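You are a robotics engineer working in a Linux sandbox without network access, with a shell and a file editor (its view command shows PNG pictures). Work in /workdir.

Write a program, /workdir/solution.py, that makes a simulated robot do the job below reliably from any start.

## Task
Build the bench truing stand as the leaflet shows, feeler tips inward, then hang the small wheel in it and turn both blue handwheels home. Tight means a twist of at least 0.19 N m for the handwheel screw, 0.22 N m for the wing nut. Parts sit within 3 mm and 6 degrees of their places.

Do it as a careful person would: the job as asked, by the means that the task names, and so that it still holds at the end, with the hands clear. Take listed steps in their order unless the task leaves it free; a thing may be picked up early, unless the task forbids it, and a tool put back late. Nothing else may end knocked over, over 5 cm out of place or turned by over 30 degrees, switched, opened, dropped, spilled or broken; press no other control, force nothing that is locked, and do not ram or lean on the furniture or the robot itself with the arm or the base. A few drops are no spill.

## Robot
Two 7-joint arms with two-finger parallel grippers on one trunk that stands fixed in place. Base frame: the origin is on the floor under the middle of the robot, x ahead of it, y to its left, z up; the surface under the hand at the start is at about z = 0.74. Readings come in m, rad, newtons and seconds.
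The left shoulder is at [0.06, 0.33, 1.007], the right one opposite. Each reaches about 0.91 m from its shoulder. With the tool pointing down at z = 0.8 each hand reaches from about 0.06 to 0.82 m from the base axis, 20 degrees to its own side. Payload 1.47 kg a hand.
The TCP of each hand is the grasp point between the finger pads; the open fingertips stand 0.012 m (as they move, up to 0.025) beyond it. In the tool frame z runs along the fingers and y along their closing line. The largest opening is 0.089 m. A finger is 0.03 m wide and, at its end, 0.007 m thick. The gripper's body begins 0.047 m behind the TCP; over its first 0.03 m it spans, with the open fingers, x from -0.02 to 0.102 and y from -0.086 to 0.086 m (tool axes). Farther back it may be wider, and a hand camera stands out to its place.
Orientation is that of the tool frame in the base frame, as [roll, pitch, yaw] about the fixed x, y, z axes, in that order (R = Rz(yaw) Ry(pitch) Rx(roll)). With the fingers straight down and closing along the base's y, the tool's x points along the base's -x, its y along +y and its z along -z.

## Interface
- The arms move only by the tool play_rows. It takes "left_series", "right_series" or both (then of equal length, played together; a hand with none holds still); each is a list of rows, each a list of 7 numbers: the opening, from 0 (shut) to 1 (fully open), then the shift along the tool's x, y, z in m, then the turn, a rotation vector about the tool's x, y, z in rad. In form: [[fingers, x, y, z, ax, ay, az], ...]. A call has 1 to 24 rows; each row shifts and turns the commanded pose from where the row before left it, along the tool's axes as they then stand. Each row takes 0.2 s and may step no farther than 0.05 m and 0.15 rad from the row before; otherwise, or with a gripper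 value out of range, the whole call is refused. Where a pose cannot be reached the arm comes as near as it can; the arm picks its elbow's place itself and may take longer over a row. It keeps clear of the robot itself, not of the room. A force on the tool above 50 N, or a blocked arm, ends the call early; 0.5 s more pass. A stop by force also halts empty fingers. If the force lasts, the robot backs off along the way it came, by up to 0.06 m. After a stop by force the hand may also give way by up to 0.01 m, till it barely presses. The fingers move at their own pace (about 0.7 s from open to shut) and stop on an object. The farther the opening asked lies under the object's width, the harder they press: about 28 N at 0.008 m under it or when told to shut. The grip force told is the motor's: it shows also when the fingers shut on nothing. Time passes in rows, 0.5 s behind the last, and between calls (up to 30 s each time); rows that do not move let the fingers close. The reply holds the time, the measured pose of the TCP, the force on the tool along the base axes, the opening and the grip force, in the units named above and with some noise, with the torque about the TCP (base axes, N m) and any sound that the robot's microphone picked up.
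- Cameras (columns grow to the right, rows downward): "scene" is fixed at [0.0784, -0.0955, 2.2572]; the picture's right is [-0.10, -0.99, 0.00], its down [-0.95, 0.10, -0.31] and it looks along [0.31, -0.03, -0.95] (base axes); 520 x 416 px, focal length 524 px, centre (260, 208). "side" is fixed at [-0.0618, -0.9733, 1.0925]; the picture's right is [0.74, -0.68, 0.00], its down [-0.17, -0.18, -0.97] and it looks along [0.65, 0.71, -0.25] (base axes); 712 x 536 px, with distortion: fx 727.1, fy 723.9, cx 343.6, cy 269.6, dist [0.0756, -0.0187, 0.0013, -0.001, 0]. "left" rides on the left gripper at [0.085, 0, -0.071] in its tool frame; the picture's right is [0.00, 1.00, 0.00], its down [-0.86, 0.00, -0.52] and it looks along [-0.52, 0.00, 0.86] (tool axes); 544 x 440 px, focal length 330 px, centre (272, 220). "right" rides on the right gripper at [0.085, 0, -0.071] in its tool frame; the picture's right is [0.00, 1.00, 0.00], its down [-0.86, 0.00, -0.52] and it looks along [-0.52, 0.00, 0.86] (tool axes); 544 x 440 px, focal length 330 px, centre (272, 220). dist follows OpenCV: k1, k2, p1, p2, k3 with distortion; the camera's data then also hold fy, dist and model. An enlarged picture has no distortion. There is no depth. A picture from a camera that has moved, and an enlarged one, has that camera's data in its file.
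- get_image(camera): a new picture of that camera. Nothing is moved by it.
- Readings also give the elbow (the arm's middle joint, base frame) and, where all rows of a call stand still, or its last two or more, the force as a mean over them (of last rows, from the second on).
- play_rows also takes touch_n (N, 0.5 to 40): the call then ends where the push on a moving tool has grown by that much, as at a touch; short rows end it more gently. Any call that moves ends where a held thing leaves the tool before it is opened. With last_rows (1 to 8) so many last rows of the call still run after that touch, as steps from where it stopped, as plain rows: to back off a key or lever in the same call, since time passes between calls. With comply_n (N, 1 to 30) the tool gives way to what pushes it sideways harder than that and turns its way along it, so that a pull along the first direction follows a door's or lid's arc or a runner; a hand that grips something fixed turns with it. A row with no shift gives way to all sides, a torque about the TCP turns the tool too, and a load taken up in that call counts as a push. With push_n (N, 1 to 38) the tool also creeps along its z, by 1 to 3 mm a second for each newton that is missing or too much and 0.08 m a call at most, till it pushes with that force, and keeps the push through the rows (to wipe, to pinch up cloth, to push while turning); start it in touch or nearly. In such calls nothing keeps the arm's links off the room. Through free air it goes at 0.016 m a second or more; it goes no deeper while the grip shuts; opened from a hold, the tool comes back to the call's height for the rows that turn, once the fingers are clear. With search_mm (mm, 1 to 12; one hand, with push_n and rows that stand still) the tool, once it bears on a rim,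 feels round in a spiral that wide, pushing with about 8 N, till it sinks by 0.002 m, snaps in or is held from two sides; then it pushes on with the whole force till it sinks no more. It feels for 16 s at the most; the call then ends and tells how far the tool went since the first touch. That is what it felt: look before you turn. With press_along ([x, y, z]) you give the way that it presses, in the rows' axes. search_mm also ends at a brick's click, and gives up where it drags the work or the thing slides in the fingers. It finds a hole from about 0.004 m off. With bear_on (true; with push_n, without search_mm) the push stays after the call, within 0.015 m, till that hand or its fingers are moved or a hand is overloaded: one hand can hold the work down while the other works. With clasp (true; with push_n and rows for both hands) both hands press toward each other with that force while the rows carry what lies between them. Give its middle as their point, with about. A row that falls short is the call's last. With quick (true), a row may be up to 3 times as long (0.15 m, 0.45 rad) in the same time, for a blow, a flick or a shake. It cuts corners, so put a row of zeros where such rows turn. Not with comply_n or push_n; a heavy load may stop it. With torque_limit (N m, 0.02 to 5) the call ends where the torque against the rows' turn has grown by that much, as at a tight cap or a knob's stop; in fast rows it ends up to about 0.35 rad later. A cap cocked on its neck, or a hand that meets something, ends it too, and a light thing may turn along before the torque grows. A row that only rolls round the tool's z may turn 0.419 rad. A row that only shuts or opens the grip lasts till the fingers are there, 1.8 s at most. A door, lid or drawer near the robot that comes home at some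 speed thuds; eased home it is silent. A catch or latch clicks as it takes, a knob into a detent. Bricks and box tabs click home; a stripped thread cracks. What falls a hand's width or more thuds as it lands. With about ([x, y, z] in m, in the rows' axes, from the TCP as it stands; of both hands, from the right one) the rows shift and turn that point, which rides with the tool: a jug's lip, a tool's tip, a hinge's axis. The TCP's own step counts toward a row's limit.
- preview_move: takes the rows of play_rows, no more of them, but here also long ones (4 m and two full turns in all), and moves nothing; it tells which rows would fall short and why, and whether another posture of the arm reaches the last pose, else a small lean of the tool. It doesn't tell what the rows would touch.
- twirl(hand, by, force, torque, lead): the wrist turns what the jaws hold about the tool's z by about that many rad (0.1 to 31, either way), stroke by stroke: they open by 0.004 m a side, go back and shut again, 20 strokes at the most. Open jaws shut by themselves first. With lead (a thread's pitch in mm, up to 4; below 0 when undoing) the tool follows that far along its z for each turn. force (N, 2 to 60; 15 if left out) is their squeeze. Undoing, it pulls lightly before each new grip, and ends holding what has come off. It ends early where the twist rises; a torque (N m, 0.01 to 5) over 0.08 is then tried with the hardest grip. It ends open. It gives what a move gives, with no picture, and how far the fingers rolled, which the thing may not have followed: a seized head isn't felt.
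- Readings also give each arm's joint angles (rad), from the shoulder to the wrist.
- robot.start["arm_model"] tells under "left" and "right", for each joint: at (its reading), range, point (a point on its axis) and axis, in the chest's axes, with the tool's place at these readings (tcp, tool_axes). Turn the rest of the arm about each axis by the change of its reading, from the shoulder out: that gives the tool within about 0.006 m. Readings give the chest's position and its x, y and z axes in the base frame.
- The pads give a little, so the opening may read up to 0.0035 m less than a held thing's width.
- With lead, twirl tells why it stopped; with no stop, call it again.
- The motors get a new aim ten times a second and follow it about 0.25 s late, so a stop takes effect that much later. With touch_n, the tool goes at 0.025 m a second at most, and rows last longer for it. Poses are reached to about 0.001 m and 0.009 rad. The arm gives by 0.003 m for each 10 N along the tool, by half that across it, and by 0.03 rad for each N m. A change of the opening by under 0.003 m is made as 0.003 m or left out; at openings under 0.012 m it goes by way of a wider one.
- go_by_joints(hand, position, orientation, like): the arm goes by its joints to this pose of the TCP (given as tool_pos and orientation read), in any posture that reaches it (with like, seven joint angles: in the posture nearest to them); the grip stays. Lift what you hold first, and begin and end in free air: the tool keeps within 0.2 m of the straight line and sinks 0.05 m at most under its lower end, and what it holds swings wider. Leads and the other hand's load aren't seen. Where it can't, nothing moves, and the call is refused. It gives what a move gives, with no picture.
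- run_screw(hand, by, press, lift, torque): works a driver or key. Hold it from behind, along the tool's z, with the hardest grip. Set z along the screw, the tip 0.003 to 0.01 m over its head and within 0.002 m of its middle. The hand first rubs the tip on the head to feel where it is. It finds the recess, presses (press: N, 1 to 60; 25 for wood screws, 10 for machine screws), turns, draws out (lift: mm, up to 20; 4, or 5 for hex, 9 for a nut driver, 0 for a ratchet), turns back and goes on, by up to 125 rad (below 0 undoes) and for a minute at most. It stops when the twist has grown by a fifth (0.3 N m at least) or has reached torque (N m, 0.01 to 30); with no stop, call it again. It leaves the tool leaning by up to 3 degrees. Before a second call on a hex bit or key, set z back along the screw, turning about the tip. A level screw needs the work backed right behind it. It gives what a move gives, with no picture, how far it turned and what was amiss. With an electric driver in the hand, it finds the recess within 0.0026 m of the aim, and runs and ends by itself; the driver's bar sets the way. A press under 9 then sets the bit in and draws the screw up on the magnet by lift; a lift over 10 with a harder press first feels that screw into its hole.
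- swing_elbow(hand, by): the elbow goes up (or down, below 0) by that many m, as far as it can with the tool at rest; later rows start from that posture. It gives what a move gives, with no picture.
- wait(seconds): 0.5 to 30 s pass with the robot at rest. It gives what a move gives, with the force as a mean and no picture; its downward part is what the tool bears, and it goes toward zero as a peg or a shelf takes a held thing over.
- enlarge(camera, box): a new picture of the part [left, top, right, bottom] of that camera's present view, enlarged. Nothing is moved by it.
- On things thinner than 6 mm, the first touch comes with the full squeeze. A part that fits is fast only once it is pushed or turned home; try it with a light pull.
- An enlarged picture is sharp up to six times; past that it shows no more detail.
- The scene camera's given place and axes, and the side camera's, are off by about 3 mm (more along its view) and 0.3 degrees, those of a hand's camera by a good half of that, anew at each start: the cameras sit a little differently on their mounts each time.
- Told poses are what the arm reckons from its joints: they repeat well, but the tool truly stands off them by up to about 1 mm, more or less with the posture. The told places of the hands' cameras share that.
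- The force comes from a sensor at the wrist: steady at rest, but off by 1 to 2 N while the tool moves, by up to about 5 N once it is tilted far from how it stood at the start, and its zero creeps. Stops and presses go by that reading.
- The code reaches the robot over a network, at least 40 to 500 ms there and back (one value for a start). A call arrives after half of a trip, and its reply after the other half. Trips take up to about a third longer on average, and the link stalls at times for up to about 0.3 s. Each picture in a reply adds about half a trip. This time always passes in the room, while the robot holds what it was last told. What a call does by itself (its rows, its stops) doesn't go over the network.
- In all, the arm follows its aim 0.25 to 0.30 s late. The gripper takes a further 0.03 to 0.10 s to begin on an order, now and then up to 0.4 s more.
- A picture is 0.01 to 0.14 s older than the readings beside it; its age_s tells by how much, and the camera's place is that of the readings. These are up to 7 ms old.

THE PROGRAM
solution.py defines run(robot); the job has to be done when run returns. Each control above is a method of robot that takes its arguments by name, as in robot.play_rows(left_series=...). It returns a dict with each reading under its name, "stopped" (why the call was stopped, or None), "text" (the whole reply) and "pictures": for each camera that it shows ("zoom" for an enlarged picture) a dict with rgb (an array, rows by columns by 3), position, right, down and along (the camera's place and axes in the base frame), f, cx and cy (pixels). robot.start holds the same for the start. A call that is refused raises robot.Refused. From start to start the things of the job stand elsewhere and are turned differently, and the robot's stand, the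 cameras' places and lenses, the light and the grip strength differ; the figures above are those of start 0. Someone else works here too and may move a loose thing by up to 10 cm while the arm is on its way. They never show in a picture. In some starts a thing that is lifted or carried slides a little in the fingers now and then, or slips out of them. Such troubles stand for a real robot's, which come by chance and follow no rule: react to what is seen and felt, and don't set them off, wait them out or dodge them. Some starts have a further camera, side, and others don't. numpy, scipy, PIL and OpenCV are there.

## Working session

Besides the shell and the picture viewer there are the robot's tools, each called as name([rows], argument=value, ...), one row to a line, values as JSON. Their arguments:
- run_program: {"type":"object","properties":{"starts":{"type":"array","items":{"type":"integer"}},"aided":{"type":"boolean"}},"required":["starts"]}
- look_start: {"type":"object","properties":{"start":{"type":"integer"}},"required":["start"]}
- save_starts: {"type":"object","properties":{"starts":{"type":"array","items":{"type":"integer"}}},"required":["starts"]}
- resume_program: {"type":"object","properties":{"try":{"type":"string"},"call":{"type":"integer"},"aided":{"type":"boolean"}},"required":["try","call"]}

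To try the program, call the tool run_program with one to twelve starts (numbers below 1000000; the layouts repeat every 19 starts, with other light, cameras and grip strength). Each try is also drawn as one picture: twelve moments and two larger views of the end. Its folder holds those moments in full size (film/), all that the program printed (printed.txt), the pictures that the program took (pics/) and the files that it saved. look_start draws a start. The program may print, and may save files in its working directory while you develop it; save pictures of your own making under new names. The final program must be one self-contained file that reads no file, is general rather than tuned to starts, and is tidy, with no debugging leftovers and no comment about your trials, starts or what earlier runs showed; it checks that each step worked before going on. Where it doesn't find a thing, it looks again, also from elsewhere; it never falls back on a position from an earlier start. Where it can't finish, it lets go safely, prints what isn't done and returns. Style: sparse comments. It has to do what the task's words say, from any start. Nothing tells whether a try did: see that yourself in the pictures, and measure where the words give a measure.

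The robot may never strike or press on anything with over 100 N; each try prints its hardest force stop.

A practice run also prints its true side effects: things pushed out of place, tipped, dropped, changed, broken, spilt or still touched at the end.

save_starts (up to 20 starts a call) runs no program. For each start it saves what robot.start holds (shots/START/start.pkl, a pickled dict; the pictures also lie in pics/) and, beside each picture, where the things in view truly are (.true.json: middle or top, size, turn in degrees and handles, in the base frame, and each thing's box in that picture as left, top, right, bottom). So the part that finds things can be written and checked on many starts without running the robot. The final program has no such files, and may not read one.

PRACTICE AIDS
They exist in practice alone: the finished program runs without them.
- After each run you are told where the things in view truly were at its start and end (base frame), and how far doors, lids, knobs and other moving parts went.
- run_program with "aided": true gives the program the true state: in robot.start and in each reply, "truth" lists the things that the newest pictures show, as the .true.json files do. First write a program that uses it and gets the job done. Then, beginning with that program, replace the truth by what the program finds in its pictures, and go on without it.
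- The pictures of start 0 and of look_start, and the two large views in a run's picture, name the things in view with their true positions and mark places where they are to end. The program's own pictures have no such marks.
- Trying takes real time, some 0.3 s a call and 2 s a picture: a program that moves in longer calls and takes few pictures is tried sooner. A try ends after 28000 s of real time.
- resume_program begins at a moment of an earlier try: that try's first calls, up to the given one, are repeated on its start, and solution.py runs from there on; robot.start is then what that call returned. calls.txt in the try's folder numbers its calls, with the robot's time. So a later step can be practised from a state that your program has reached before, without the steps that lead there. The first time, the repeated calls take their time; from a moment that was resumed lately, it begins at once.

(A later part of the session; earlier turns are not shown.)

```bash
cd /workdir; cat src/d_vision.py src/d_wfit.py
```

```text
# ---------------------------------------------------------------- pictures

class View:
    """A picture from a hand's camera."""

    def __init__(self, picture, side, mount, white, gap):
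        self.side, self.tool, self.mount, self.gap = side, camera_of(picture) @ inv(MOUNT), mount, gap
        self.f, self.centre = float(picture['f']), np.array([picture['cx'], picture['cy']], float)
        self.image = cv2.GaussianBlur(np.asarray(picture['rgb'], np.float32), (0, 0), 0.6) / np.float32(white)
        self.size = np.array(self.image.shape[1::-1])
        self.maps = {}

    @property
    def pose(self):
        return self.tool @ self.mount

    @property
    def blocks(self):
        return [(shape, self.tool @ at) for shape, at in fingers(self.gap, FINGER_ROOM)]

    @property
    def eye(self):
        return self.pose[:3, 3]

    def project(self, P):
        Q = (np.asarray(P, float) - self.eye) @ self.pose[:3, :3]
        return self.centre + self.f * Q[..., :2] / np.maximum(Q[..., 2:], 1.0)

    def scale(self, p):
        return self.f / max(np.dot(p - self.eye, self.pose[:3, 2]), 20.0)

    def on_plane(self, uv, z):
        uv = np.asarray(uv, float)
        ray = np.concatenate([(uv - self.centre) / self.f, np.ones(uv.shape[:-1] + (1,))], -1) @ self.pose[:3, :3].T
        return self.eye + ray * (z - self.eye[2]) / np.minimum(ray[..., 2:], -1e-3)

    def inside(self, uv, margin=0):
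        return np.all((uv >= margin) & (uv <= self.size - margin), axis=-1)

    def shows(self, p, margin=0):
        return np.dot(p - self.eye, self.pose[:3, 2]) > 40 and self.inside(self.project(p), margin * self.scale(p))

    def likeness(self, colour):
        if colour not in self.maps:
            self.maps[colour] = colour_map(self.image, colour)
        return self.maps[colour]


def camera_of(picture):
    axes = np.column_stack([picture['right'], picture['down'], picture['along']])
    return pose(1000 * np.asarray(picture['position']), Rotation.from_matrix(axes).as_matrix())


def sample(image, uv):
    uv = (uv - 0.5).astype(np.float32)
    return cv2.remap(image, uv[..., 0], uv[..., 1], cv2.INTER_LINEAR, borderMode=cv2.BORDER_REPLICATE)


def ramp(x, a, b):
    return np.clip((x - a) / (b - a), 0, 1)


def colour_map(image, colour):
    """How much each pixel looks like that material, from 0 to 1; the bench's grey is about 128."""
    r, g, b = np.log(np.moveaxis(image, 2, 0) + 6)
    if colour == 'green':
        return ramp(g - r, 0.06, 0.18) * ramp(g - b, -0.05, 0.05)
    if colour == 'red':
        return ramp((r - g) - np.abs(g - b), 0.2, 0.5)
    if colour == 'blue':
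        return ramp(b - r, 0.25, 0.45) * ramp(b - g, 0.0, 0.1)
    if colour == 'brass':
        return ramp((g - b) - (r - g), 0.3, 0.55) * ramp(r - g, 0.0, 0.1)
    if colour == 'wood':
        return ramp(r - b, 0.2, 0.4) * ramp(r - g, 0.6, 0.45) * ramp(r - g, 0.05, 0.12)
    if colour == 'black':
        return ramp(np.maximum(np.maximum(r, g), b), 4.65, 4.25) * ramp(np.abs(r - b), 0.6, 0.35)
    if colour == 'paper':
        return ramp(g, 4.95, 5.2) * ramp(r - b, 0.4, 0.25)
    if colour == 'steel':
        return ramp(np.abs(r - b), 0.4, 0.2) * ramp(g - r, 0.18, 0.06) * ramp(g, 3.9, 4.3)
    return np.ones_like(g)


def share_of(colour, view, points):
    uv = view.project(points)
    return float(np.mean(sample(view.likeness(colour), uv[None]) * view.inside(uv)))


def white_of(pictures):
    """The colour of the grey bench in these pictures, over 128."""
    pixels = np.vstack([cv2.blur(np.asarray(p['rgb'], np.float32), (5, 5))[::4, ::4].reshape(-1, 3) for p in pictures])
    r, g, b = np.log(pixels.T + 1)
    grey = (pixels.max(1) > 55) & (pixels.max(1) < 235) & (np.abs(g - (r + b) / 2) < 0.07) & (b - r < 0.35)
    if grey.sum() < 200:
        return np.ones(3)
    grey &= r - b <= np.percentile((r - b)[grey], 45)
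    return np.median(pixels[grey], 0) / 128


def visible_edges(shape, T, view, others):
    """The numbers of the edge points in view, and for each 0 on a crease, 1 before the thing itself, 2 on its outline."""
    eye = apply(inv(T), view.eye)
    ray = eye - shape.points
    ray /= np.linalg.norm(ray, axis=1)[:, None]
    f1, f2 = np.sum(ray * shape.n1, 1), np.sum(ray * shape.n2, 1)
    outline = f1 * f2 < 0
    crease = (np.minimum(f1, f2) > 0.1) & ~shape.smooth
    i = np.flatnonzero(outline | crease)
    i = i[view.inside(view.project(apply(T, shape.points[i])), 3)]
    out = shape.n1[i] + shape.n2[i]
    lifted = shape.points[i] + 0.5 * ray[i] + 0.15 * out / np.linalg.norm(out, axis=1)[:, None]
    shown = ~shape.hides(eye, lifted)
    i, lifted = i[shown], lifted[shown]
    for other, at in others:
        shown = ~other.hides(apply(inv(at), view.eye), apply(inv(at) @ T, lifted))
        i, lifted = i[shown], lifted[shown]
    behind = lifted - 2 * shape.radius * ray[i]
    return i, outline[i] * (2 - shape.hides(eye, behind + (lifted - shape.points[i])))


def match_edges(shape, T, view, i, outline, reach):
    """Looks across each edge for its picture: gives points, normals, offsets in pixels, strengths."""
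    P = apply(T, shape.points[i])
    uv = view.project(P)
    along = view.project(P + 0.1 * shape.tangents[i] @ T[:3, :3].T) - uv
    stretch = np.linalg.norm(along, axis=1) + 1e-9
    along /= stretch[:, None]
    normal = along[:, ::-1] * (1, -1)
    outward = view.project(P + 0.1 * (shape.n1[i] + shape.n2[i]) @ T[:3, :3].T) - uv
    normal *= np.where(np.sum(normal * outward, 1) < 0, -1, 1)[:, None]
    scale = view.scale(P.mean(0))
    sigma = max(reach * scale, 1.0)
    pitch = max(0.5, sigma / 6)
    k = int(2.2 * sigma / pitch) + 6
    steps = np.arange(-k, k + 1) * pitch
    line = uv[:, None] + steps[None, :, None] * normal[:, None]
    profile = sum(sample(view.image, line + s * along[:, None]) for s in (-1.5, 0, 1.5)) / 3
    w = max(1, int(round(1 / pitch)))
    change = np.zeros(profile.shape[:2], np.float32)
    a, b = profile[:, 2 * w:], profile[:, :-2 * w]
    change[:, w:-w] = np.linalg.norm(a - b, axis=2) / (np.linalg.norm(a + b, axis=2) / 2 + 60)
    own = np.empty_like(change)
    for colour in set(shape.colours[i]):
        rows = shape.colours[i] == colour
        own[rows] = sample(view.likeness(colour), line[rows])
    far = max(1, int(round(2 / pitch)))
    within, without = np.roll(own, far, 1), np.roll(own, -far, 1)
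    plain = (outline == 2) & ~np.isin(shape.colours[i], ('any', 'steel'))
    fits = np.where(outline[:, None], (0.15 + 0.85 * within) * (1 - 0.6 * without * plain[:, None]),
                    0.05 + 0.35 * np.maximum(within, without))
    fits[outline == 1] *= 0.7
    strength = change ** 2 / (change ** 2 + 0.05 ** 2) * fits * view.inside(line, 1)
    peak = (change >= np.roll(change, 1, 1)) & (change > np.roll(change, -1, 1))
    peak[:, :far + 1] = peak[:, -far - 1:] = False
    best = np.argmax(peak * strength * np.sqrt(change) * np.exp(-0.5 * (steps / sigma) ** 2), 1)
    best = np.clip(best, 1, len(steps) - 2)
    rows = np.arange(len(i))
    lo, mid, hi = change[rows, best - 1], change[rows, best], change[rows, best + 1]
    offset = steps[best] + pitch * np.clip(0.5 * (lo - hi) / np.minimum(lo - 2 * mid + hi, -1e-6), -1, 1)
    weight = shape.weights[i] * np.minimum(1, stretch / (0.1 * scale))
    return P, normal, offset, (peak * strength)[rows, best], weight

def pulls(shape, T, view, seen, reach):
    """Edge points, how their misses change as they move, the misses, their trust, and the outline found and due."""
    i, outline = seen
    P, normal, miss, strength, weight = match_edges(shape, T, view, i, outline, reach)
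    scale = view.scale(P.mean(0))
    Q = (P - view.eye) @ view.pose[:3, :3]
    slope = view.f / Q[:, 2:] * np.c_[normal, -np.sum(normal * Q[:, :2], 1) / Q[:, 2]] @ view.pose[:3, :3].T
    sure = strength * weight / (1 + (miss / max(0.6 * reach * scale, 0.6)) ** 2) ** 2 / max(1, 0.24 * scale) ** 2
    due = weight * (outline == 2)
    return P, slope, miss, sure, np.array([np.sum((strength * due)[np.abs(miss) < max(1.2, 0.6 * scale)]), due.sum()])


def levers(P, slope, axes):
    return np.c_[slope @ axes[:3, :3], np.cross(P - axes[:3, 3], slope) @ axes[:3, :3]]


def nudge(step):
    return pose(step[:3]) @ turn(step[3:])


def fit(parts, T, views, spread, others=(), reaches=(3, 2, 1.3, 0.9, 0.6), axes=None):
    """Moves the parts, as one body at T, till their edges lie on those of the pictures.

    `spread` tells how far it may plausibly shift along and turn about the axes of the pose `axes`.
    Gives the pose and the share of its outline that the pictures bear out.
    """
    axes = pose(apply(T @ parts[0][1], parts[0][0].middle)) if axes is None else axes
    trust, gone, seen = 1 / np.square(spread), np.zeros(6), {}
    for number, reach in enumerate(reaches):
        H, b, outline = np.diag(trust), -trust * gone, np.array([0.0, 8.0])
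        for (v, view), (k, (shape, offset)) in itertools.product(enumerate(views), enumerate(parts)):
            if number % 3 == 0:
                rest = [(s, T @ at) for s, at in parts[:k] + parts[k + 1:]]
                seen[v, k] = visible_edges(shape, T @ offset, view, [*others, *rest, *view.blocks])
            if len(seen[v, k][0]) > 3:
                P, slope, miss, sure, share = pulls(shape, T @ offset, view, seen[v, k], reach)
                J = levers(P, slope, axes)
                H, b, outline = H + J.T @ (J * sure[:, None]), b + J.T @ (sure * miss), outline + share
        step = np.linalg.solve(H, b)
        T = axes @ nudge(step) @ inv(axes) @ T
        axes, gone = moved(axes, axes[:3, :3] @ step[:3]), gone + step
    return T, outline[0] / outline[1]


def adjust(things, views, mounts):
    """Fits the cameras' seats on the hands, the level things' places and each view's stance to all pictures at once."""
    sides, seats = list(mounts), dict(mounts)
    spread = [(1.7, 1.7, 2.5, 0.005, 0.005, 0.006)] * len(sides) + [(9, 9, 0.1, 0.002, 0.002, 0.1)] * len(things)
    trust = 1 / np.square(spread + [(0.5, 0.5, 0.5, 0.001, 0.001, 0.001)] * len(views))
    gone = np.zeros(trust.shape)
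    for reach in (5, 3.5, 2.5, 1.5, 1, 0.8, 0.8):
        H, b = np.diag(trust.ravel()), -(trust * gone).ravel()
        placed = [(t.kind.shape, t.pose) for t in things]
        for v, view in enumerate(views, len(spread)):
            for k, (shape, T) in enumerate(placed + [(s, view.tool @ at) for s, at in fingers(view.gap)]):
                loose = k < len(placed)
                seen = visible_edges(shape, T, view, placed[:k] + placed[k + 1:] + view.blocks if loose else ())
                if len(seen[0]) > 3 and shape.colour != 'paper':
                    P, slope, miss, sure, _ = pulls(shape, T, view, seen, reach if loose else reach / 2.5)
                    J = np.zeros((len(P), *trust.shape))
                    J[:, sides.index(view.side)] = -levers(P, slope, view.pose)
                    if loose:
                        J[:, len(sides) + k] = levers(P, slope, pose(things[k].middle))
                        J[:, v] = -levers(P, slope, view.tool)
                    J, sure = J.reshape(len(P), -1), sure * (1 if loose else 0.2)
                    H, b = H + J.T @ (J * sure[:, None]), b + J.T @ (sure * miss)
        gone += (steps := np.linalg.solve(H, b).reshape(-1, 6))
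        seats = {side: seats[side] @ nudge(step) for side, step in zip(sides, steps)}
        for thing, step in zip(things, steps[len(sides):]):
            thing.pose = pose(thing.middle) @ nudge(step) @ pose(-thing.middle) @ thing.pose
        for view, step in zip(views, steps[len(spread):]):
            view.tool, view.mount = view.tool @ nudge(step), seats[view.side]
    return seats


def fit_kind(kind, guesses, views, spread, others, reaches, axes=None):
    """The best fit from any of the guesses; the first of them is preferred."""
    fits = [fit([(kind.shape, np.eye(4))], T, views, spread, others, reaches, axes) for T in guesses]
    return max(fits, key=lambda c: c[1] + 0.1 * (c is fits[0]))


def in_phase(kind, T, views, others):
    """The pose T, turned so that the lobes of a round thing lie as in the pictures."""
    if len(kind.phases) == 1:
        return T
    return max((fit_kind(kind, [T @ spin], views, (3, 3, 3, 0.03, 0.03, 0.03), others, (3, 2, 1.2)) + (T @ spin,)
                for spin in kind.phases), key=lambda c: c[1])[2]


def silhouette(shape, T, project, size, colour=None):
    """2 where the thing has that colour, 1 over the rest of it."""
    mask = np.zeros(size[::-1], np.uint8)
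    corners = np.clip(16 * (project(apply(T, shape.corners)) - 0.5), -1e5, 1e5).astype(np.int32)
    outlines = np.split(corners, np.cumsum([len(piece.corners) for piece in shape.solids]))
    for value, k in sorted((1 + (piece.colour == colour), k) for k, piece in enumerate(shape.solids)):
        cv2.fillConvexPoly(mask, cv2.convexHull(outlines[k]), value, shift=4)
    return mask


def open_part(view, others, colour):
    """1 where the picture shows neither the fingers nor a known thing that could pass for this colour."""
    mask = np.zeros(view.image.shape[:2], np.uint8)
    for shape, T in [*view.blocks, *((s, T) for s, T in others if {colour, 'paper'} & set(s.colours))]:
        mask |= silhouette(shape, T, view.project, view.size)
    return np.float32(1 - cv2.dilate(mask, np.ones((3, 3), np.uint8)))


def coverage(shape, T, views, free):
    """The share of the thing's main colour that the pictures show where it is due."""
    due = [(silhouette(shape, T, view.project, view.size, shape.colour) == 2) * f for view, f in zip(views, free)]
    return sum(np.sum(d * view.likeness(shape.colour)) for d, view in zip(due, views)) / (sum(map(np.sum, due)) + 1)


def blobs(kind, view, free, z):
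    """Patches of this kind's colour: their size against the thing's, and their place if they lie at height z."""
    mask = (view.likeness(kind.shape.colour) * free > 0.5).astype(np.uint8)
    _, _, stats, middles = cv2.connectedComponentsWithStats(cv2.morphologyEx(mask, cv2.MORPH_CLOSE, np.ones((3, 3))))
    places = view.on_plane(middles[1:] + 0.5, z)
    shares = [area / (view.scale(p) * kind.shape.radius) ** 2 for area, p in zip(stats[1:, 4], places)]
    return [(share, p) for p, share in zip(places, shares) if 0.04 < share < 5]


def sweep(kind, view, free, seed, rests, span, yaws=None, keep=2):
    """Tries each rest at each yaw within `span` of the seed, on a level plane laid into the picture."""
    shape = kind.shape
    cell = float(np.clip(shape.radius / 22, 0.7, 5))
    height = seed[2] + apply(rests[0], shape.core)[2]
    margin, reach = int(1.5 * shape.radius / cell) + 4, int(span / cell) + 1
    grid = seed[:2] + cell * np.stack(np.meshgrid(*[np.arange(-margin - reach, margin + reach + 1)] * 2), 2)
    uv = view.project(np.dstack([grid, np.full(grid.shape[:2], height)]))
    blur = max(0.4 * cell * view.scale(seed), 0.3)
    flat = np.log(sample(cv2.GaussianBlur(view.image, (0, 0), blur), uv) + 25)
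    slope = cv2.Sobel(flat, cv2.CV_32F, 1, 0) + 1j * cv2.Sobel(flat, cv2.CV_32F, 0, 1)
    grain = np.sum(slope ** 2, 2) / (np.sum(np.abs(slope) ** 2, 2) + 0.15)
    like = sample(cv2.GaussianBlur(view.likeness(shape.colour), (0, 0), blur), uv)
    size, side = [fft.next_fast_len(len(grid), True)] * 2, 2 * margin + 1
    field = fft.rfft2(np.float32([grain.real, grain.imag, like - 0.3] * (view.inside(uv, 2) * sample(free, uv))), size)

    def project(Q):
        return (view.on_plane(view.project(Q), height)[:, :2] - seed[:2]) / cell + margin + 0.5

    found, step = [], 4.5 * cell / shape.radius
    for number, rest in enumerate(rests):
        period = 2 * PI / np.sum(kind.twins[:, :3, :3] @ rest[2, :3] @ rest[2, :3] > 0.9999)
        for yaw in np.arange(0, period, step) if yaws is None else yaws:
            T = level(*seed, yaw) @ rest
            whole = silhouette(shape, T, project, (side, side), shape.colour).astype(np.float32)
            mask, soft = np.maximum(whole - 1, 0), cv2.GaussianBlur(np.sqrt(whole), (0, 0), 1.0)
            rim = cv2.Sobel(soft, cv2.CV_32F, 1, 0) + 1j * cv2.Sobel(soft, cv2.CV_32F, 0, 1)
            rim = rim ** 2 / (np.abs(rim) + 1e-3) / (np.abs(rim).sum() + 1)
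            halo = cv2.dilate(mask, np.ones((7, 7))) - mask
            fill = mask / (mask.sum() + 1) - 0.7 * halo / (halo.sum() + 1)
            template = fft.rfft2(np.float32([rim.real, rim.imag, fill]), size)
            response = fft.irfft2(np.sum(field * template.conj(), 0), size)[:2 * reach + 1, :2 * reach + 1].copy()
            for _ in range(keep if span > 2 * shape.radius else 1):
                _, score, _, at = cv2.minMaxLoc(response)
                found.append((score - 0.01 * number, moved(T, cell * np.r_[np.array(at) - reach, 0])))
                cv2.circle(response, at, int(shape.radius / cell), -1, -1)
    best = []
    for score, T in sorted(found, key=lambda c: -c[0]):
        if len(best) < keep and not any(kind.alike(T, U, 0.5 * shape.radius, 0.5) for _, U in best):
            best.append((score, T))
    if yaws is None:
        for k, (_, T) in enumerate(best):
            p = np.r_[apply(T, shape.core)[:2], seed[2]]
            best[k] = sweep(kind, view, free, p, [moved(T, -p)], 6 * cell, step * np.linspace(-0.9, 0.9, 7), 1)[0]
    return best
```

```bash
cd /workdir; cat src/e_chain.py src/f_arm.py
```

```text
# ---------------------------------------------------------------- kinematics

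class Chain:
    """One arm's kinematics, for many poses at once."""

    def __init__(self, model, chest):
        self.at, self.limits = np.array(model['at']), np.array(model['range'])
        self.axes = np.array(model['axis']) @ chest[:3, :3].T
        self.points = apply(chest, 1000 * np.array(model['point']))
        self.tool = chest @ pose(1000 * np.array(model['tcp']), np.array(model['tool_axes']).T)
        self.shoulder = self.points[1]
        self.points[6] += self.axes[6] * np.dot(self.points[5] - self.points[6], self.axes[6])
        K = np.cross(np.eye(3), self.axes[:, None])
        self.skew = K, K @ K

    def forward(self, Q):
        T, axes, points = np.tile(np.eye(4), (len(Q), 1, 1)), [], []
        R, p = T[:, :3, :3], T[:, :3, 3]
        for j, a in enumerate((Q - self.at).T[..., None, None]):
            axes.append(R @ self.axes[j])
            points.append(R @ self.points[j] + p)
            R = R @ (np.eye(3) + np.sin(a) * self.skew[0][j] + (1 - np.cos(a)) * self.skew[1][j])
            p = points[-1] - R @ self.points[j]
        T[:, :3, :3], T[:, :3, 3] = R, p
        return T @ self.tool, np.stack(axes, 1), np.stack(points, 1)

    def solve(self, tools):
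        """Joints with the elbow up, the strain of that posture (infinite out of reach), and the joints' places."""
        p, z = tools[:, :3, 3], tools[:, :3, 2]
        out = p - 247 * z - self.shoulder
        spread = np.hypot(out[:, 0], out[:, 1])
        far = np.clip(np.hypot(spread - 70, out[:, 2]), 150, 640)
        Q, todo = np.zeros((len(p), 7)), np.arange(len(p))
        Q[:, 0] = np.arctan2(out[:, 1], out[:, 0]) * self.axes[0, 2]
        Q[:, 1] = np.arctan2(spread - 70, out[:, 2]) - np.arccos((far ** 2 - 34400) / (596 * far)) - 0.18
        Q[:, 3] = 3.54 - np.arccos((212000 - far ** 2) / 209200)
        Q[:, 5] = PI - Q[:, 1] - Q[:, 3]
        stiffness = np.diag([1, 1, 8, 1, 1, 1]) * 0.002
        for _ in range(20):
            T, axes, points = self.forward(Q[todo])
            error = np.c_[(p[todo] - T[:, :3, 3]) / 300, z[todo] - T[:, :3, 2]]
            J = np.concatenate([np.cross(axes, T[:, None, :3, 3] - points) / 300,
                                np.cross(axes, T[:, None, :3, 2])], 2)[:, :6]
            step = np.linalg.solve(J @ J.transpose(0, 2, 1) + stiffness, J @ error[..., None])[..., 0]
            Q[todo, :6] += step / np.maximum(1, np.abs(step).max(1, keepdims=True) / 0.4)
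            Q[:, 3] = np.maximum(Q[:, 3], 0.5)
            todo = todo[np.abs(error).max(1) > 0.001]
            if not len(todo):
                break
        T, axes, points = self.forward(Q)
        x0, x1 = T[:, :3, 0], tools[:, :3, 0]
        Q[:, 6] = np.arctan2(np.sum(np.cross(x0, x1) * axes[:, 6], 1), np.sum(x0 * x1, 1))
        spare = np.minimum(Q - self.limits[:, 0], self.limits[:, 1] - Q)
        spare[:, 3] = np.minimum(spare[:, 3], Q[:, 3] - 0.5)
        spare = spare[:, :6].min(1)
        strain = (ramp(spare, 0.5, 0.1) + 2 * ramp(np.abs(Q[:, 0]), 1.3, 2) + 2 * ramp(np.abs(Q[:, 2]), 0.1, 0.5)
                  + 2 * ramp(np.abs(Q[:, 4]), 1.5, 2.3) + 1.5 * ramp(Q[:, 5], 0.45, 0))
        strain[spare < 0.1] = strain[todo] = np.inf
        return Q, strain, points


def glide(A, B, shares):
    """Poses on the straight way from A to B."""
    s = np.asarray(shares, float)[:, None]
    T = np.tile(np.eye(4), (len(s), 1, 1))
    T[:, :3, :3] = Rotation.from_rotvec(s * rotvec(B[:3, :3] @ A[:3, :3].T)).as_matrix() @ A[:3, :3]
    T[:, :3, 3] = A[:3, 3] + s * (B[:3, 3] - A[:3, 3])
    return T


def cheapest_way(cost):
    """The nodes on the cheapest way from node 0 to node 1; none if there is no way."""
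    before = dijkstra(np.where(np.isfinite(cost), cost, 0), indices=0, return_predecessors=True)[1]
    way = [1]
    while way[0] > 0:
        way.insert(0, before[way[0]])
    return way if way[0] == 0 else []
# ---------------------------------------------------------------- the arms

def link_hull(points):
    """Boxes round the forearm and the wrist."""
    a, b = points[:, [3, 5]], points[:, [5, 6]]
    z = (b - a) / np.linalg.norm(b - a, axis=2, keepdims=True)
    x = np.cross(z, Z) + 1e-6
    x /= np.linalg.norm(x, axis=2, keepdims=True)
    hull = np.tile(np.eye(4), (len(points), 2, 1, 1))
    hull[:, :, :3] = np.stack([70 * x, 50 * np.cross(z, x), (b - a) / 2 + 40 * z, (a + b) / 2], 3)
    return hull


def aimed(eye, target, up):
    """The tool pose whose camera stands at `eye` and looks at `target`."""
    along = np.asarray(target, float) - eye
    return frame(eye, along, np.cross(along, up)) @ inv(MOUNT)


class Arm:
    def __init__(self, robot, side, readings):
        self.robot, self.side, self.readings = robot, side, readings
        chest = pose(1000 * np.array(readings['chest position']), np.array(readings['chest axes']).T)
        self.chain = Chain(readings['arm_model'][side], chest)
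        self.lens, self.bias = robot.start['pictures'][side], np.zeros(3)
        self.bias = (camera_of(self.lens) - self.pose @ MOUNT)[:3, 3]
        self.aim, self.opening = self.pose, self.gap
        self.mount, self.white = MOUNT, np.ones(3)
        self.held, self.grip, self.width = None, np.eye(4), 0.0
        outward = np.sign(self.chain.shoulder[1])
        self.berth = frame((330, 500 * outward, 1110), -Z, (1, outward, 0))
        self.parked = False

    def read(self, name):
        return np.array(self.readings[f'{self.side}_{name}'], float)

    @property
    def pose(self):
        R = Rotation.from_euler('xyz', self.read('orientation')).as_matrix()
        return pose(1000 * self.read('tool_pos') + self.bias, R)

    @property
    def gap(self):
        return 1000 * float(self.read('finger_gap'))

    @property
    def joints(self):
        return self.read('joint angles')

    @property
    def force(self):
        return self.read('wrist_force')

    @property
    def twist(self):
        return -float(self.read('moment') @ self.pose[:3, 2])

    @property
    def hull(self):
        points = self.chain.forward(self.joints[None])[2]
        return np.concatenate([self.pose @ hand_hull(self.gap), link_hull(points)[0]])

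    def call(self, name, **arguments):
        try:
            reply = getattr(self.robot, name)(**arguments)
        except self.robot.Refused as refusal:
            raise Trouble(f'the robot refused a move ({refusal})')
        self.readings.update(reply)
        return reply

    def rows(self, path, gaps):
        steps = [inv(a) @ b for a, b in zip([self.aim, *path], path)]
        return [[float(np.clip(g / WIDEST, 0, 1)), *(s[:3, 3] / 1000).tolist(), *rotvec(s).tolist()]
                for s, g in zip(steps, gaps)]

    def play(self, path, gap=None, **options):
        """One row for each pose; gives the reason if the arm stopped early."""
        gaps = np.broadcast_to(self.opening if gap is None else gap, len(path))
        for i in range(0, len(path), 24):
            part = path[i:i + 24]
            stopped = self.call('play_rows', **{self.side + '_series': self.rows(part, gaps[i:])}, **options)['stopped']
            self.opening = float(gaps[i + len(part) - 1])
            self.arrive(part[-1], stopped or 'push_n' in options)
            if stopped:
                return stopped
        return None

    def take(self, thing):
        self.held, self.grip, self.width = thing, inv(self.pose) @ thing.pose, self.gap

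    def arrive(self, goal, gave_way):
        """Notes where the arm now aims, and checks that it still holds what it held."""
        thing, (off, twist) = self.held, apart(goal, self.pose)
        self.aim = self.pose if gave_way or off > 2 or twist > 0.03 else goal
        if thing and self.opening < self.width - 1 and self.gap < 0.65 * self.opening + 0.35 * self.width:
            self.held = None
            if thing.seat is None:
                thing.pose, thing.known = self.pose @ self.grip, False
            raise Slipped(f'the {thing.kind.name} has left the fingers')

    def line(self, goal, pace=30.0, spin=0.14):
        off, twist = apart(self.aim, goal)
        n = int(max(off / pace, twist / spin)) + 1
        return list(glide(self.aim, goal, np.arange(1, n + 1) / n))

    def move(self, goal, pace=30.0, gap=None):
        self.confirm(goal, self.play(self.line(goal, pace), gap))

    def confirm(self, goal, stopped):
        if stopped or apart(self.pose, goal)[0] > 15:
            raise Trouble(f'the {self.side} arm did not arrive ({stopped})')

    def touch(self, goal, force=3.0, pace=2.0):
        """Creeps toward the goal; tells whether it met something, twice at the same place."""
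        for attempt in range(5):
            before, stopped = self.pose, self.play(self.line(goal, pace, 0.03), touch_n=force)
            if not stopped:
                return False
            if 'limit' in stopped or attempt and apart(before, self.pose)[0] < 0.6:
                break
        return True

    def feel(self, along, force=6.0, width=2.5):
        """Feels round for a hole and presses into it."""
        self.play([self.aim] * 2, push_n=force, search_mm=width, press_along=(along @ self.aim[:3, :3]).tolist())

    def wiggle(self, along, point, swing, force=4.0):
        """Presses while it turns to and fro round that line."""
        path = [turned(self.aim, along * swing * np.sin(a), point) for a in np.linspace(0, 2 * PI, 17)[1:]]
        self.play(path, push_n=force, press_along=(along @ self.aim[:3, :3]).tolist())

    def roll(self, by, step=0.4, lead=0.0, **options):
        """Turns about the tool's z, following a thread of that lead; gives how far it came and why it stopped."""
        start, angles = self.aim, np.linspace(0, by, int(abs(by) / step) + 2)[1:]
        stopped = self.play([start @ turn(Z, a) @ shift(z=lead * a / (2 * PI)) for a in angles], **options)
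        return by / 2 + wrap(rotvec(inv(start) @ self.pose)[2] - by / 2), stopped

    def holds_back(self, along):
        """Tells by a light pull whether the held thing is fast."""
        start = self.pose
        return self.touch(moved(self.aim, 4 * along), 2.5, 0.7) and apart(start, self.pose)[0] < 2.5

    def set_gap(self, gap):
        self.play([self.aim], gap)

    def settle(self, goal, within=0.4):
        """Goes to the goal and takes out what the joints lag behind."""
        for _ in range(3):
            off, twist = apart(self.pose, goal)
            if off < within and twist < 0.006:
                break
            self.aim = self.pose
            self.move(goal, 10)

    def clearance(self, tools, gap, fixed, load=(), points=None):
        """The room left round the hand and what it carries, for each tool pose."""
        hull = np.concatenate([hand_hull(gap), load]) if len(load) else hand_hull(gap)
        moving = tools[:, None] @ hull
        if points is not None:
            moving = np.concatenate([moving, link_hull(points)], 1)
        return room(moving, fixed).min(1)

    def exits(self, T, count):
        """Poses that lead away from T: straight up, straight back, and up with the wrist tipped toward the shoulder."""
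        inward = unit((self.chain.shoulder - T[:3, 3]) * (1, 1, 0))
        exits = [moved(T, far * way) for way in (Z, -T[:3, 2]) for far in (30, 60, 110, 170, 250)]
        for far in np.geomspace(30, 350, count):
            tipped = turned(T, np.cross(Z, inward) * dice.uniform(-0.2, 1) * far / 350, T[:3, 3])
            exits.append(moved(tipped, far * unit(Z + 0.4 * inward + dice.normal(0, 0.5, 3))))
        return exits

    def route(self, goal, fixed, count):
        """Postures that lead to the goal by free, straight moves of the joints; none if it finds no way."""
        load = self.grip @ self.held.kind.hull if self.held else ()
        lane = [pose((340, y, 1120), self.berth[:3, :3]) for y in range(-450, 451, 150)]
        Q, strain, _ = self.chain.solve(np.array([goal, *self.exits(self.aim, count), *self.exits(goal, count), *lane]))
        if not np.isfinite(strain[0]):
            raise Trouble(f'the {self.side} arm does not reach so far')
        Q[-len(lane):, 6] = (self.joints[6] + Q[0, 6]) / 2
        Q = np.vstack([self.joints, np.clip(Q[np.isfinite(strain)], *self.chain.limits.T)])
        ends, _, points = self.chain.forward(Q[:2])
        given = self.clearance(ends, self.gap, fixed, load, points) - 1.5

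        def risk(Q):
            tools, _, points = self.chain.forward(Q)
            far = np.linalg.norm((tools[:, None, :3, 3] - ends[:, :3, 3]) * (1, 1, 0.2), axis=2)
            wanted = np.minimum((given + 0.15 * np.maximum(far - 20, 0)).min(1), 38)
            free = self.clearance(tools, self.gap, fixed, load, points)
            tight = np.maximum(wanted - free, 0) / (np.abs(free) + 2)
            return np.where(free < np.minimum(wanted, 5), np.inf, 3 * tight)

        risks = risk(Q)
        Q, risks = Q[risks < 20], risks[risks < 20]
        cost = 0.7 + np.linalg.norm((Q[:, None] - Q) * (1, 1, 1, 1, 0.6, 0.6, 0.3), axis=2)
        bound, tested = cost + np.maximum(risks[:, None], risks), np.full(cost.shape, np.inf)
        fresh = np.ones(cost.shape, bool)
        for attempt in range(600):
            way = cheapest_way(bound)
            legs = [leg for leg in zip(way, way[1:]) if fresh[leg]]
            if not legs or attempt > 80 and cheapest_way(tested):
                break
            i, j = leg = legs[-(attempt % 2)]
            steps = int(np.abs(Q[j] - Q[i]) @ (60, 70, 30, 55, 30, 40, 16)) + 4
            fresh[leg], tested[leg] = False, cost[leg] + risk(np.linspace(Q[i], Q[j], steps)).max()
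            bound[leg] = tested[leg]
        return Q[cheapest_way(tested)]

    def hop(self, goal, joints):
        stopped = self.call('go_by_joints', hand=self.side, position=((goal[:3, 3] - self.bias) / 1000).tolist(),
                            orientation=Rotation.from_matrix(goal[:3, :3]).as_euler('xyz').tolist(),
                            like=joints.tolist())['stopped']
        self.arrive(goal, stopped)
        self.confirm(goal, stopped)

    def travel(self, goal, fixed, gap=None):
        """Goes round the fixed boxes to the goal, in hops that bow but little."""
        if gap is not None and gap < self.opening - 1:
            self.set_gap(gap)
        if max(apart(self.aim, goal)) > 0.01:
            Q = self.route(goal, fixed, 20)
            Q = Q if len(Q) else self.route(goal, fixed, 90)
            if not len(Q):
                raise Trouble(f'the {self.side} arm finds no free way')
            postures = []
            for a, b in zip(Q, Q[1:]):
                p = self.chain.forward(np.linspace(a, b, 9))[0][:, :3, 3]
                bow = np.linalg.norm(p - np.linspace(p[0], p[-1], 9), axis=1).max()
                postures += list(np.linspace(a, b, int(np.sqrt(bow / 45)) + 2)[1:])
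            for T, q in zip([*self.chain.forward(np.array(postures))[0][:-1], goal], postures):
                self.hop(T, q)
        if gap is not None and gap > self.opening + 1:
            self.set_gap(gap)

    def picture(self):
        return self.robot.get_image(camera=self.side)['pictures'][self.side]

    def view(self, picture, gap=None):
        return View(picture, self.side, self.mount, self.white, self.gap if gap is None else gap)

    def look(self, point=None, span=0.0):
        """A picture; with a point, enlarged so that it shows about `span` round it."""
        if point is None:
            return self.view(self.picture())
        q, lens = apply(inv(self.pose @ self.mount), point), self.lens
        size, scale = np.array(lens['rgb'].shape[1::-1]), lens['f'] / max(q[2], 1)
        half = size / 2 * np.clip(2 * span * scale / size[1], 1 / 6, 1)
        middle = np.clip((lens['cx'], lens['cy']) + scale * q[:2], half, size - half)
        part = np.r_[middle - half, middle + half].round().astype(int).tolist()
        return self.view(self.robot.enlarge(camera=self.side, box=part)['pictures']['zoom'])
```

```bash
cd /workdir; cat src/g_bench.py src/h_plan.py
```

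```text
# ---------------------------------------------------------------- what is on the bench

class Thing:
    """`seat` is its pose on the base once it is mounted, `home` where it was first seen."""

    def __init__(self, kind, T):
        self.kind, self.pose, self.home, self.seat, self.known = kind, T, T, None, True
        self.missed = []

    @property
    def middle(self):
        return apply(self.pose, self.kind.shape.middle)


class Bench:
    """The things that have been seen, and how they are found in pictures."""

    def __init__(self):
        self.things, self.back = [], 720.0

    def all(self, kind):
        return [t for t in self.things if t.kind is kind]

    def loose(self, kind):
        return [t for t in self.all(kind) if t.seat is None]

    @property
    def base(self):
        return self.all(BASE)[0]

    def move_stand(self, T):
        self.base.pose = T
        for thing in self.things:
            if thing.seat is not None:
                thing.pose = T @ thing.seat

    def shapes(self, *but):
        return [(t.kind.shape, t.pose) for t in self.things if t.known and t not in but]

    def hull(self, *but):
        """Boxes round the things, the trunk, the bench top, and the unseen space behind the bench."""
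        return np.concatenate([*(t.pose @ t.kind.hull for t in self.things if t.known and t not in but),
                               [block(-300, 130, -420, 420, 0, 1070), block(150, 1500, -1500, 1500, 0, TABLE),
                                block(self.back, 1500, -1500, 1500, 0, 2500)]])

    def ground(self, p, *but):
        """The height of the highest level face under a point."""
        boxes = self.hull(*but)
        tops = boxes[:, 2, 3] + np.abs(boxes[:, 2, :3]).sum(1)
        local = np.linalg.solve(boxes[:, :3, :3], (np.c_[np.tile(p[:2], (len(boxes), 1)), boxes[:, 2, 3]]
                                                   - boxes[:, :3, 3])[..., None])[..., 0]
        wide = np.linalg.norm(boxes[:, :2, :3], axis=1)
        under = (np.abs(local).max(1) < 1) & (tops < p[2]) & (np.sort(wide, 1)[:, 1] > 8)
        return tops[under].max(initial=TABLE)

    def rested(self, kind, T, *but):
        """The rest that is nearest to this pose, if one is near."""
        middle, best = apply(T, kind.shape.middle), (1.0, None)
        floors = TABLE, self.ground(np.r_[middle[:2], apply(T, kind.shape.corners)[:, 2].min() + 5], *but)
        for rest, twin, floor in itertools.product(kind.rests, kind.twins, floors):
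            up = (T @ twin)[:3, :3] @ rest[2, :3]
            rise = floor + apply(rest, kind.shape.middle)[2] - middle[2]
            misfit = np.hypot(angle(up, Z) / 0.2, rise / 6)
            if misfit < best[0]:
                best = misfit, moved(turned(T, unit(np.cross(up, Z)) * angle(up, Z), middle), rise * Z)
        return best[1]

    def refine(self, kind, T, views, *but, first=4.0):
        """Fits a guess to the pictures, lying flat on its support if they allow that."""
        middle, others = apply(T, kind.shape.middle), self.shapes(*but)
        views = [v for v in views if v.shows(middle, -0.6 * kind.shape.radius)]
        tilt, reaches, best = min(0.2, 4 / kind.shape.radius), np.geomspace(first, 0.7, 5), []
        for spread in (10, 10, 0.1, 0.002, 0.002, 0.3), (10, 10, 3, tilt, tilt, 0.3), (5, 5, 0.1, 0.002, 0.002, 0.2):
            flat = spread[2] < 1
            guess = self.rested(kind, T, *but) if flat else T
            if guess is not None and (flat or kind.grips or not best):
                T, support = fit_kind(kind, [guess], views, spread, others, reaches[2 * bool(best):])
                best.append((support + 0.08 * flat, support, T))
        return max(best, key=lambda c: c[0])[1:]

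    def seeds(self, kind, views, free, height):
        """Places worth a closer search, each with the views that show most of it."""
        patches = sorted(((share, p, v) for v, view in enumerate(views)
                          for share, p in blobs(kind, view, free[v], TABLE + height)), key=lambda c: -c[0])
        groups = []
        for _, p, v in patches:
            if 180 < p[0] < 950 and all(norm(p - base.middle) < 700 for base in self.all(BASE)):
                near = [g for g in groups if norm(g[0][0] - p) < 0.7 * kind.shape.radius + 8]
                if near:
                    near[0].append((p, v))
                else:
                    groups.append([(p, v)])
        return [seed for group in groups for seed in group[:2]]

    def search(self, kind, views, *but, count=1, around=None, span=None, rests=None, yaws=None, least=None):
        """Poses at which the pictures show things of this kind, apart from the known ones; the clearest first."""
        rests, radius = rests or kind.rests, kind.shape.radius
        free = [open_part(view, self.shapes(*but), kind.shape.colour) for view in views]
        if around is None:
            seeds = self.seeds(kind, views, free, apply(rests[0], kind.shape.core)[2])
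        else:
            seeds = [(around, v) for v, view in enumerate(views) if view.shows(around, -0.5 * span)]
        guesses, tried, found, best = [], [], [], []
        span, known = span or 0.7 * radius + 6, [t.pose for t in self.all(kind) if t.known and t not in but]

        def floor(p):
            return self.ground(np.r_[p[:2], TABLE + 35], *but) if kind.grips else TABLE

        for p, v in seeds:
            near = p + span * np.array(list(itertools.product(np.linspace(-1, 1, 7), np.linspace(-1, 1, 7), [0])))
            levels = {round(floor(q)) for q in near}
            for z in levels:
                swept = sweep(kind, views[v], free[v], np.r_[p[:2], z], rests, span, yaws, count + 1)
                guesses += [(score, T) for score, T in swept if abs(floor(apply(T, kind.centre)) - z) < 7]
        for _, T in sorted(guesses, key=lambda c: -c[0]):
            if len(tried) < 3 + 3 * count and not any(kind.alike(T, U, 0.15 * radius + 2, 0.2) for U in tried):
                tried.append(T)
                found.append(self.refine(kind, T, views, *but, first=max(4, radius / 12)))
        for support, T in sorted(found, key=lambda c: -c[0] - 0.5 * coverage(kind.shape, c[1], views, free)):
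            if len(best) < count and not any(kind.alike(T, U, 0.9 * radius, 4) for U in best):
                support, T = max((support, T), self.refine(kind, T, views, *but, first=max(3, radius / 15)),
                                 key=lambda c: c[0])
                if support > (least or kind.seen) and not any(kind.alike(T, U, 0.25 * radius + 3, 4) for U in known):
                    best.append(T)
        return best

    def add(self, kind, views, **how):
        missing = KIT[kind] - len(self.all(kind))
        for T in self.search(kind, views, count=missing, **how) if missing else ():
            self.things.append(Thing(kind, T))
            self.place(self.things[-1], T)

    def place(self, thing, T):
        """Notes where a thing has been found, and so where that is which lies on it or under it."""
        kind, before = thing.kind, thing.pose
        if kind is BASE:
            self.move_stand(T)
        if kind is TRAY:
            for other in self.loose(WASHER) + self.loose(FEELER):
                if np.all(np.abs(apply(inv(before), other.home[:3, 3])[:2]) < (110, 57)):
                    other.pose = T @ inv(before) @ other.pose if apart(other.pose, other.home)[0] < 5 else other.pose
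                    other.home = T @ inv(before) @ other.home
        if kind in HOLDERS and abs(T[2, 2]) < 0.1 and abs(T[2, 3] - TABLE - kind.rests[0][2, 3]) < 3:
            self.things = [t for t in self.things
                           if t.kind is not HOLDERS[kind] or norm((t.pose - thing.home)[:2, 3]) > 20]
            self.things.append(Thing(HOLDERS[kind], level(*T[:2, 3], TABLE, yaw_of(T[:3, 2]))))
            thing.home = T
        thing.pose, thing.known = T, True

    def find_back(self, views):
        """The bench's back edge: the first long line across the pictures behind the farthest thing."""
        least = max([t.pose[0, 3] + (185 if t.kind is LEAFLET else 55) for t in self.things] + [720])
        xs, ys = least + np.arange(-16, 120, 2.0), np.arange(-600, 500, 5.0)
        points, steps = np.dstack([*np.meshgrid(xs, ys), np.full((len(ys), len(xs)), TABLE)]), []
        for view in views:
            uv = view.project(points)
            shown = (view.inside(uv, 2) * sample(open_part(view, self.shapes(), 'paper'), uv) > 0.9).all(1)
            light = np.log(sample(view.image, uv)[shown].sum(2) + 20)
            steps += list(np.abs(light[:, 3:] - light[:, :-3]))
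        lines = np.flatnonzero(np.median(steps, 0) > 0.08) if len(steps) > 30 else []
        self.back = max(least, xs[lines[0]]) if len(lines) else least

    def find_large(self, views):
        self.add(BASE, views)
        for base in self.all(BASE):
            self.add(LEAFLET, views, around=base.middle + 140 * X, span=90, yaws=rad(np.arange(-12, 13, 3)))
        for kind in TRAY, BAR, UPRIGHT:
            self.add(kind, views, rests=kind.rests[:1])

    def look_over(self, tray, views):
        """Finds the feelers in the tray's cups and the washers on its pegs."""
        def redness(T):
            return max(share_of('red', view, apply(T, np.outer((35, 45, 55), Z))) for view in views)

        def vacant(T):
            return all(norm((t.pose - T)[:2, 3]) > 15 for t in self.all(FEELER) + self.all(WASHER))

        cups = [level(x, y, 10, PI) for x, y in CUPS]
        tray.pose = max(tray.pose @ spins(2), key=lambda T: sum(redness(T @ cup) for cup in cups))
        self.things += [Thing(FEELER, T) for T in tray.pose @ cups if redness(T) > 0.6 and vacant(T)]
        pegs = [T for T in (tray.pose @ shift(x, y, 18) for x, y in PEGS) if vacant(T)]
        fits = sorted((self.refine(WASHER, T, views) for T in pegs), key=lambda c: -c[0])
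        note('pegs', np.array([c[0] for c in fits]))
        self.things += [Thing(WASHER, T) for support, T in fits[:KIT[WASHER] - len(self.all(WASHER))] if support > 0.45]

    def find_rest(self, views):
        for tray in self.all(TRAY):
            self.look_over(tray, views)
        for kind in UPRIGHT, WHEEL, SCREW, FEELER:
            self.add(kind, views, rests=kind.rests[:1])
        self.add(NUT, views, rests=NUT.rests[:4])

# ---------------------------------------------------------------- choosing grips

HOVER = 48.0


class Stance:
    """A way to hold a thing somewhere: the tool's pose, and the direction in which the open hand leaves it."""

    def __init__(self, arm, grip, tool, back):
        self.arm, self.grip, self.tool, self.back = arm, grip, tool, back

    @property
    def hover(self):
        return moved(self.tool, HOVER * self.back)


def displaced(tools, d):
    tools = tools.copy()
    tools[:, :3, 3] += d
    return tools


def rate(arm, tools, hulls, fixed, way):
    """The cost of each tool pose, from which the hand also has to go by `way`, and the better way to back off."""
    cost, back = np.full(len(tools), np.inf), -tools[:, :3, 2]
    wrist = tools[:, :3, 3] + 247 * back

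    def free(*offsets):
        return np.min([room(displaced(tools[i], d)[:, None] @ hulls[i], fixed, 15.0).min(1) for d in offsets], 0)

    i = np.flatnonzero((wrist[:, 2] > TABLE + 60) & (np.linalg.norm(wrist - arm.chain.shoulder, axis=1) < 780))
    i = i[free(0) > 0.2]
    Q, strain, points = arm.chain.solve(tools[i])
    strain += 2 * ramp(np.abs(Q[:, 6]), 1.9, 2.8) + np.where(room(link_hull(points), fixed, 15.0).min(1) > 4, 0, np.inf)
    cost[i] = 2 * strain + 1 - back[i, 2]
    i = i[np.isfinite(strain) & (np.abs(Q[:, 6]) < arm.chain.limits[6, 1] - 0.2)]
    cost[np.setdiff1d(np.arange(len(tools)), i)] = np.inf
    along, above = (free(*(3 * Z + s * HOVER * d for s in (0.25, 0.6, 1))) for d in (back[i], Z))
    back[i[above > along + 3]] = Z
    least = np.minimum(np.maximum(along, above), free(3 * Z + way / 2, 3 * Z + way))
    cost[i] += np.where(least > 1, 4 * ramp(least, 12, 1) ** 2 + 3 * ramp(free(3 * Z), 3, 0.5), np.inf)
    for d in HOVER * back[i], way:
        cost[i] += arm.chain.solve(displaced(tools[i], d))[1]
    return cost, back


class Options:
    """For each of some poses of a thing and each grip in `use`, the best stance of one arm and its cost."""

    def __init__(self, arm, kind, poses, fixed, way, use=True, sway=0.0, grips=None):
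        self.arm, self.grips = arm, grips or kind.grips
        tilts = sway * np.array((0, -0.7, 0.7, -1, 1) if sway else (0,))
        held = np.array([[turned(g.pose, t * g.pose[:3, 1], kind.centre) @ inv(g.pose) for g in self.grips]
                         for t in tilts])
        placed = (np.array(poses)[:, None] @ kind.turns)[:, :, None, None] @ held
        low = (placed[..., 2, :3] @ kind.shape.corners.T).min(-1) + placed[..., 2, 3]
        placed[..., 2, 3] += low[:, :, :1] - low
        self.tools = (placed @ np.array([g.pose for g in self.grips])).reshape(len(poses), -1, len(self.grips), 4, 4)
        hulls = np.array([hand_hull(g.width + g.slack) for g in self.grips])
        self.all, self.back = np.full(self.tools.shape[:3], np.inf), np.zeros((*self.tools.shape[:3], 3))
        n, k, g = np.nonzero(np.broadcast_to(use, self.all.shape) & (self.tools[..., 2, 2] < 0.1))
        cost, self.back[n, k, g] = rate(arm, self.tools[n, k, g], hulls[g], fixed, way)
        self.all[n, k, g] = cost + 3 * np.abs(tilts)[k % len(tilts)] + np.array([g.cost / 2 for g in self.grips])[g]

    @property
    def cost(self):
        return self.all.min(1)

    def stance(self, n, g):
        k = self.all[n, :, g].argmin()
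        return Stance(self.arm, self.grips[g], self.tools[n, k, g], self.back[n, k, g])


class Spin:
    """The best strokes by which an arm can turn a thing home from the pose T."""

    def __init__(self, arm, kind, T, fixed):
        self.arm, self.grips, grip = arm, kind.grips, kind.grips[0]
        tools = T @ grip.pose @ np.array(spins(36))
        Q, strain, points = arm.chain.solve(tools)
        free = np.min([arm.clearance(tools @ shift(z=z), grip.width + grip.slack, fixed, points=points)
                       for z in (-20, 0, kind.thread.travel)], 0)
        best = np.inf, 0, 0
        for steps in kind.thread.strokes:
            swept = (np.arange(36)[:, None] + np.arange(-1, steps + 2)) % 36
            roll, least = np.abs(np.unwrap(Q[swept, 6])).max(1), free[swept].min(1)
            cost = 2 * strain + ramp(roll, 1.8, 3) + 4 * ramp(least, 12, 1) ** 2 + 40 / steps - 2
            cost[(roll > arm.chain.limits[6, 1] - 0.05) | (least < 0.5)] = np.inf
            best = min(best, (cost.min(), cost.argmin(), steps))
        self.tool, self.stroke, self.least = tools[best[1]], best[2] * PI / 18, best[0]
        self.cost = np.array([[self.least if g.mounts else np.inf for g in kind.grips]])

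    def stance(self, _=0, g=0):
        return Stance(self.arm, self.grips[g], self.tool, -self.tool[:3, 2])


def rest_places(bench, thing):
    """Poses in which the thing can be set down for another grip."""
    kind, B, fixed = thing.kind, bench.base.pose, bench.hull(thing)
    places = [thing.home] if kind.stored else []
    if kind is WASHER:
        places += [bar.pose @ shift(x, 80, 21.3) for bar in bench.all(BAR) for x in (-35, 35)]
    spots = [(s * u, v, 20) for s in (-1, 1) for u, v in ((70, -68), (145, -68), (105, -20), (148, -12))]
    for spot, rest, yaw in itertools.product(spots, kind.parks, np.arange(12) * PI / 6):
        places.append(B @ level(*spot, yaw) @ rest)
    roomy = room(displaced(np.array(places or [B]), 12 * Z)[:, None] @ kind.hull, fixed).min(1) > 6
    return [T for T, ok in zip(places, roomy) if ok]


def plan(arms, bench, thing, ends):
    """The next carry toward the cheapest end: how to take the thing, and where to rest it if it cannot go there yet.

    `ends` holds the cost of finishing with each arm and grip.
    """
    kind, fixed, lift = thing.kind, bench.hull(thing), thing.kind.lift * Z
    takes = [Options(arm, kind, [kind.plain(thing.pose)], fixed, lift) for arm in arms]
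    missed = [thing.missed.count((g.width, g.depth)) for g in kind.grips]
    doubt = 3 * np.square(missed) + 5 * kind.rolled(thing.pose) * np.array([g.cornered for g in kind.grips])
    start, onward = np.array([o.cost[0] for o in takes]) + doubt, ends
    best = np.isfinite(start) & (start <= np.sort(start, None)[:12].max())
    plain, places = np.array([g.cost < 0.5 for g in kind.grips]), rest_places(bench, thing)
    for rests in range(2 * bool(places)):
        if (start + onward).min() < 8 + 12 * rests:
            break
        picks = [Options(arm, kind, places, fixed, lift, np.isfinite(c)).cost + c for arm, c in zip(arms, onward)]
        worth = np.min(picks, (0, 2)) + 5
        if not np.isfinite(worth).any():
            break
        useful = [T for T, w in zip(places, worth) if np.isfinite(w)]
        puts = [Options(arm, kind, useful, fixed, lift, b | plain, kind.sway) for arm, b in zip(arms, best)]
        through = np.array([o.cost for o in puts]) + worth[np.isfinite(worth), None]
        onward = np.minimum(ends, through.min(1))
    a, g = np.unravel_index((start + onward).argmin(), start.shape)
    if not np.isfinite(start[a, g] + onward[a, g]):
        return None
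    if onward[a, g] == ends[a, g]:
        return takes[a].stance(0, g), None, None
    n = through[a, :, g].argmin()
    return takes[a].stance(0, g), puts[a].stance(n, g), useful[n]
```

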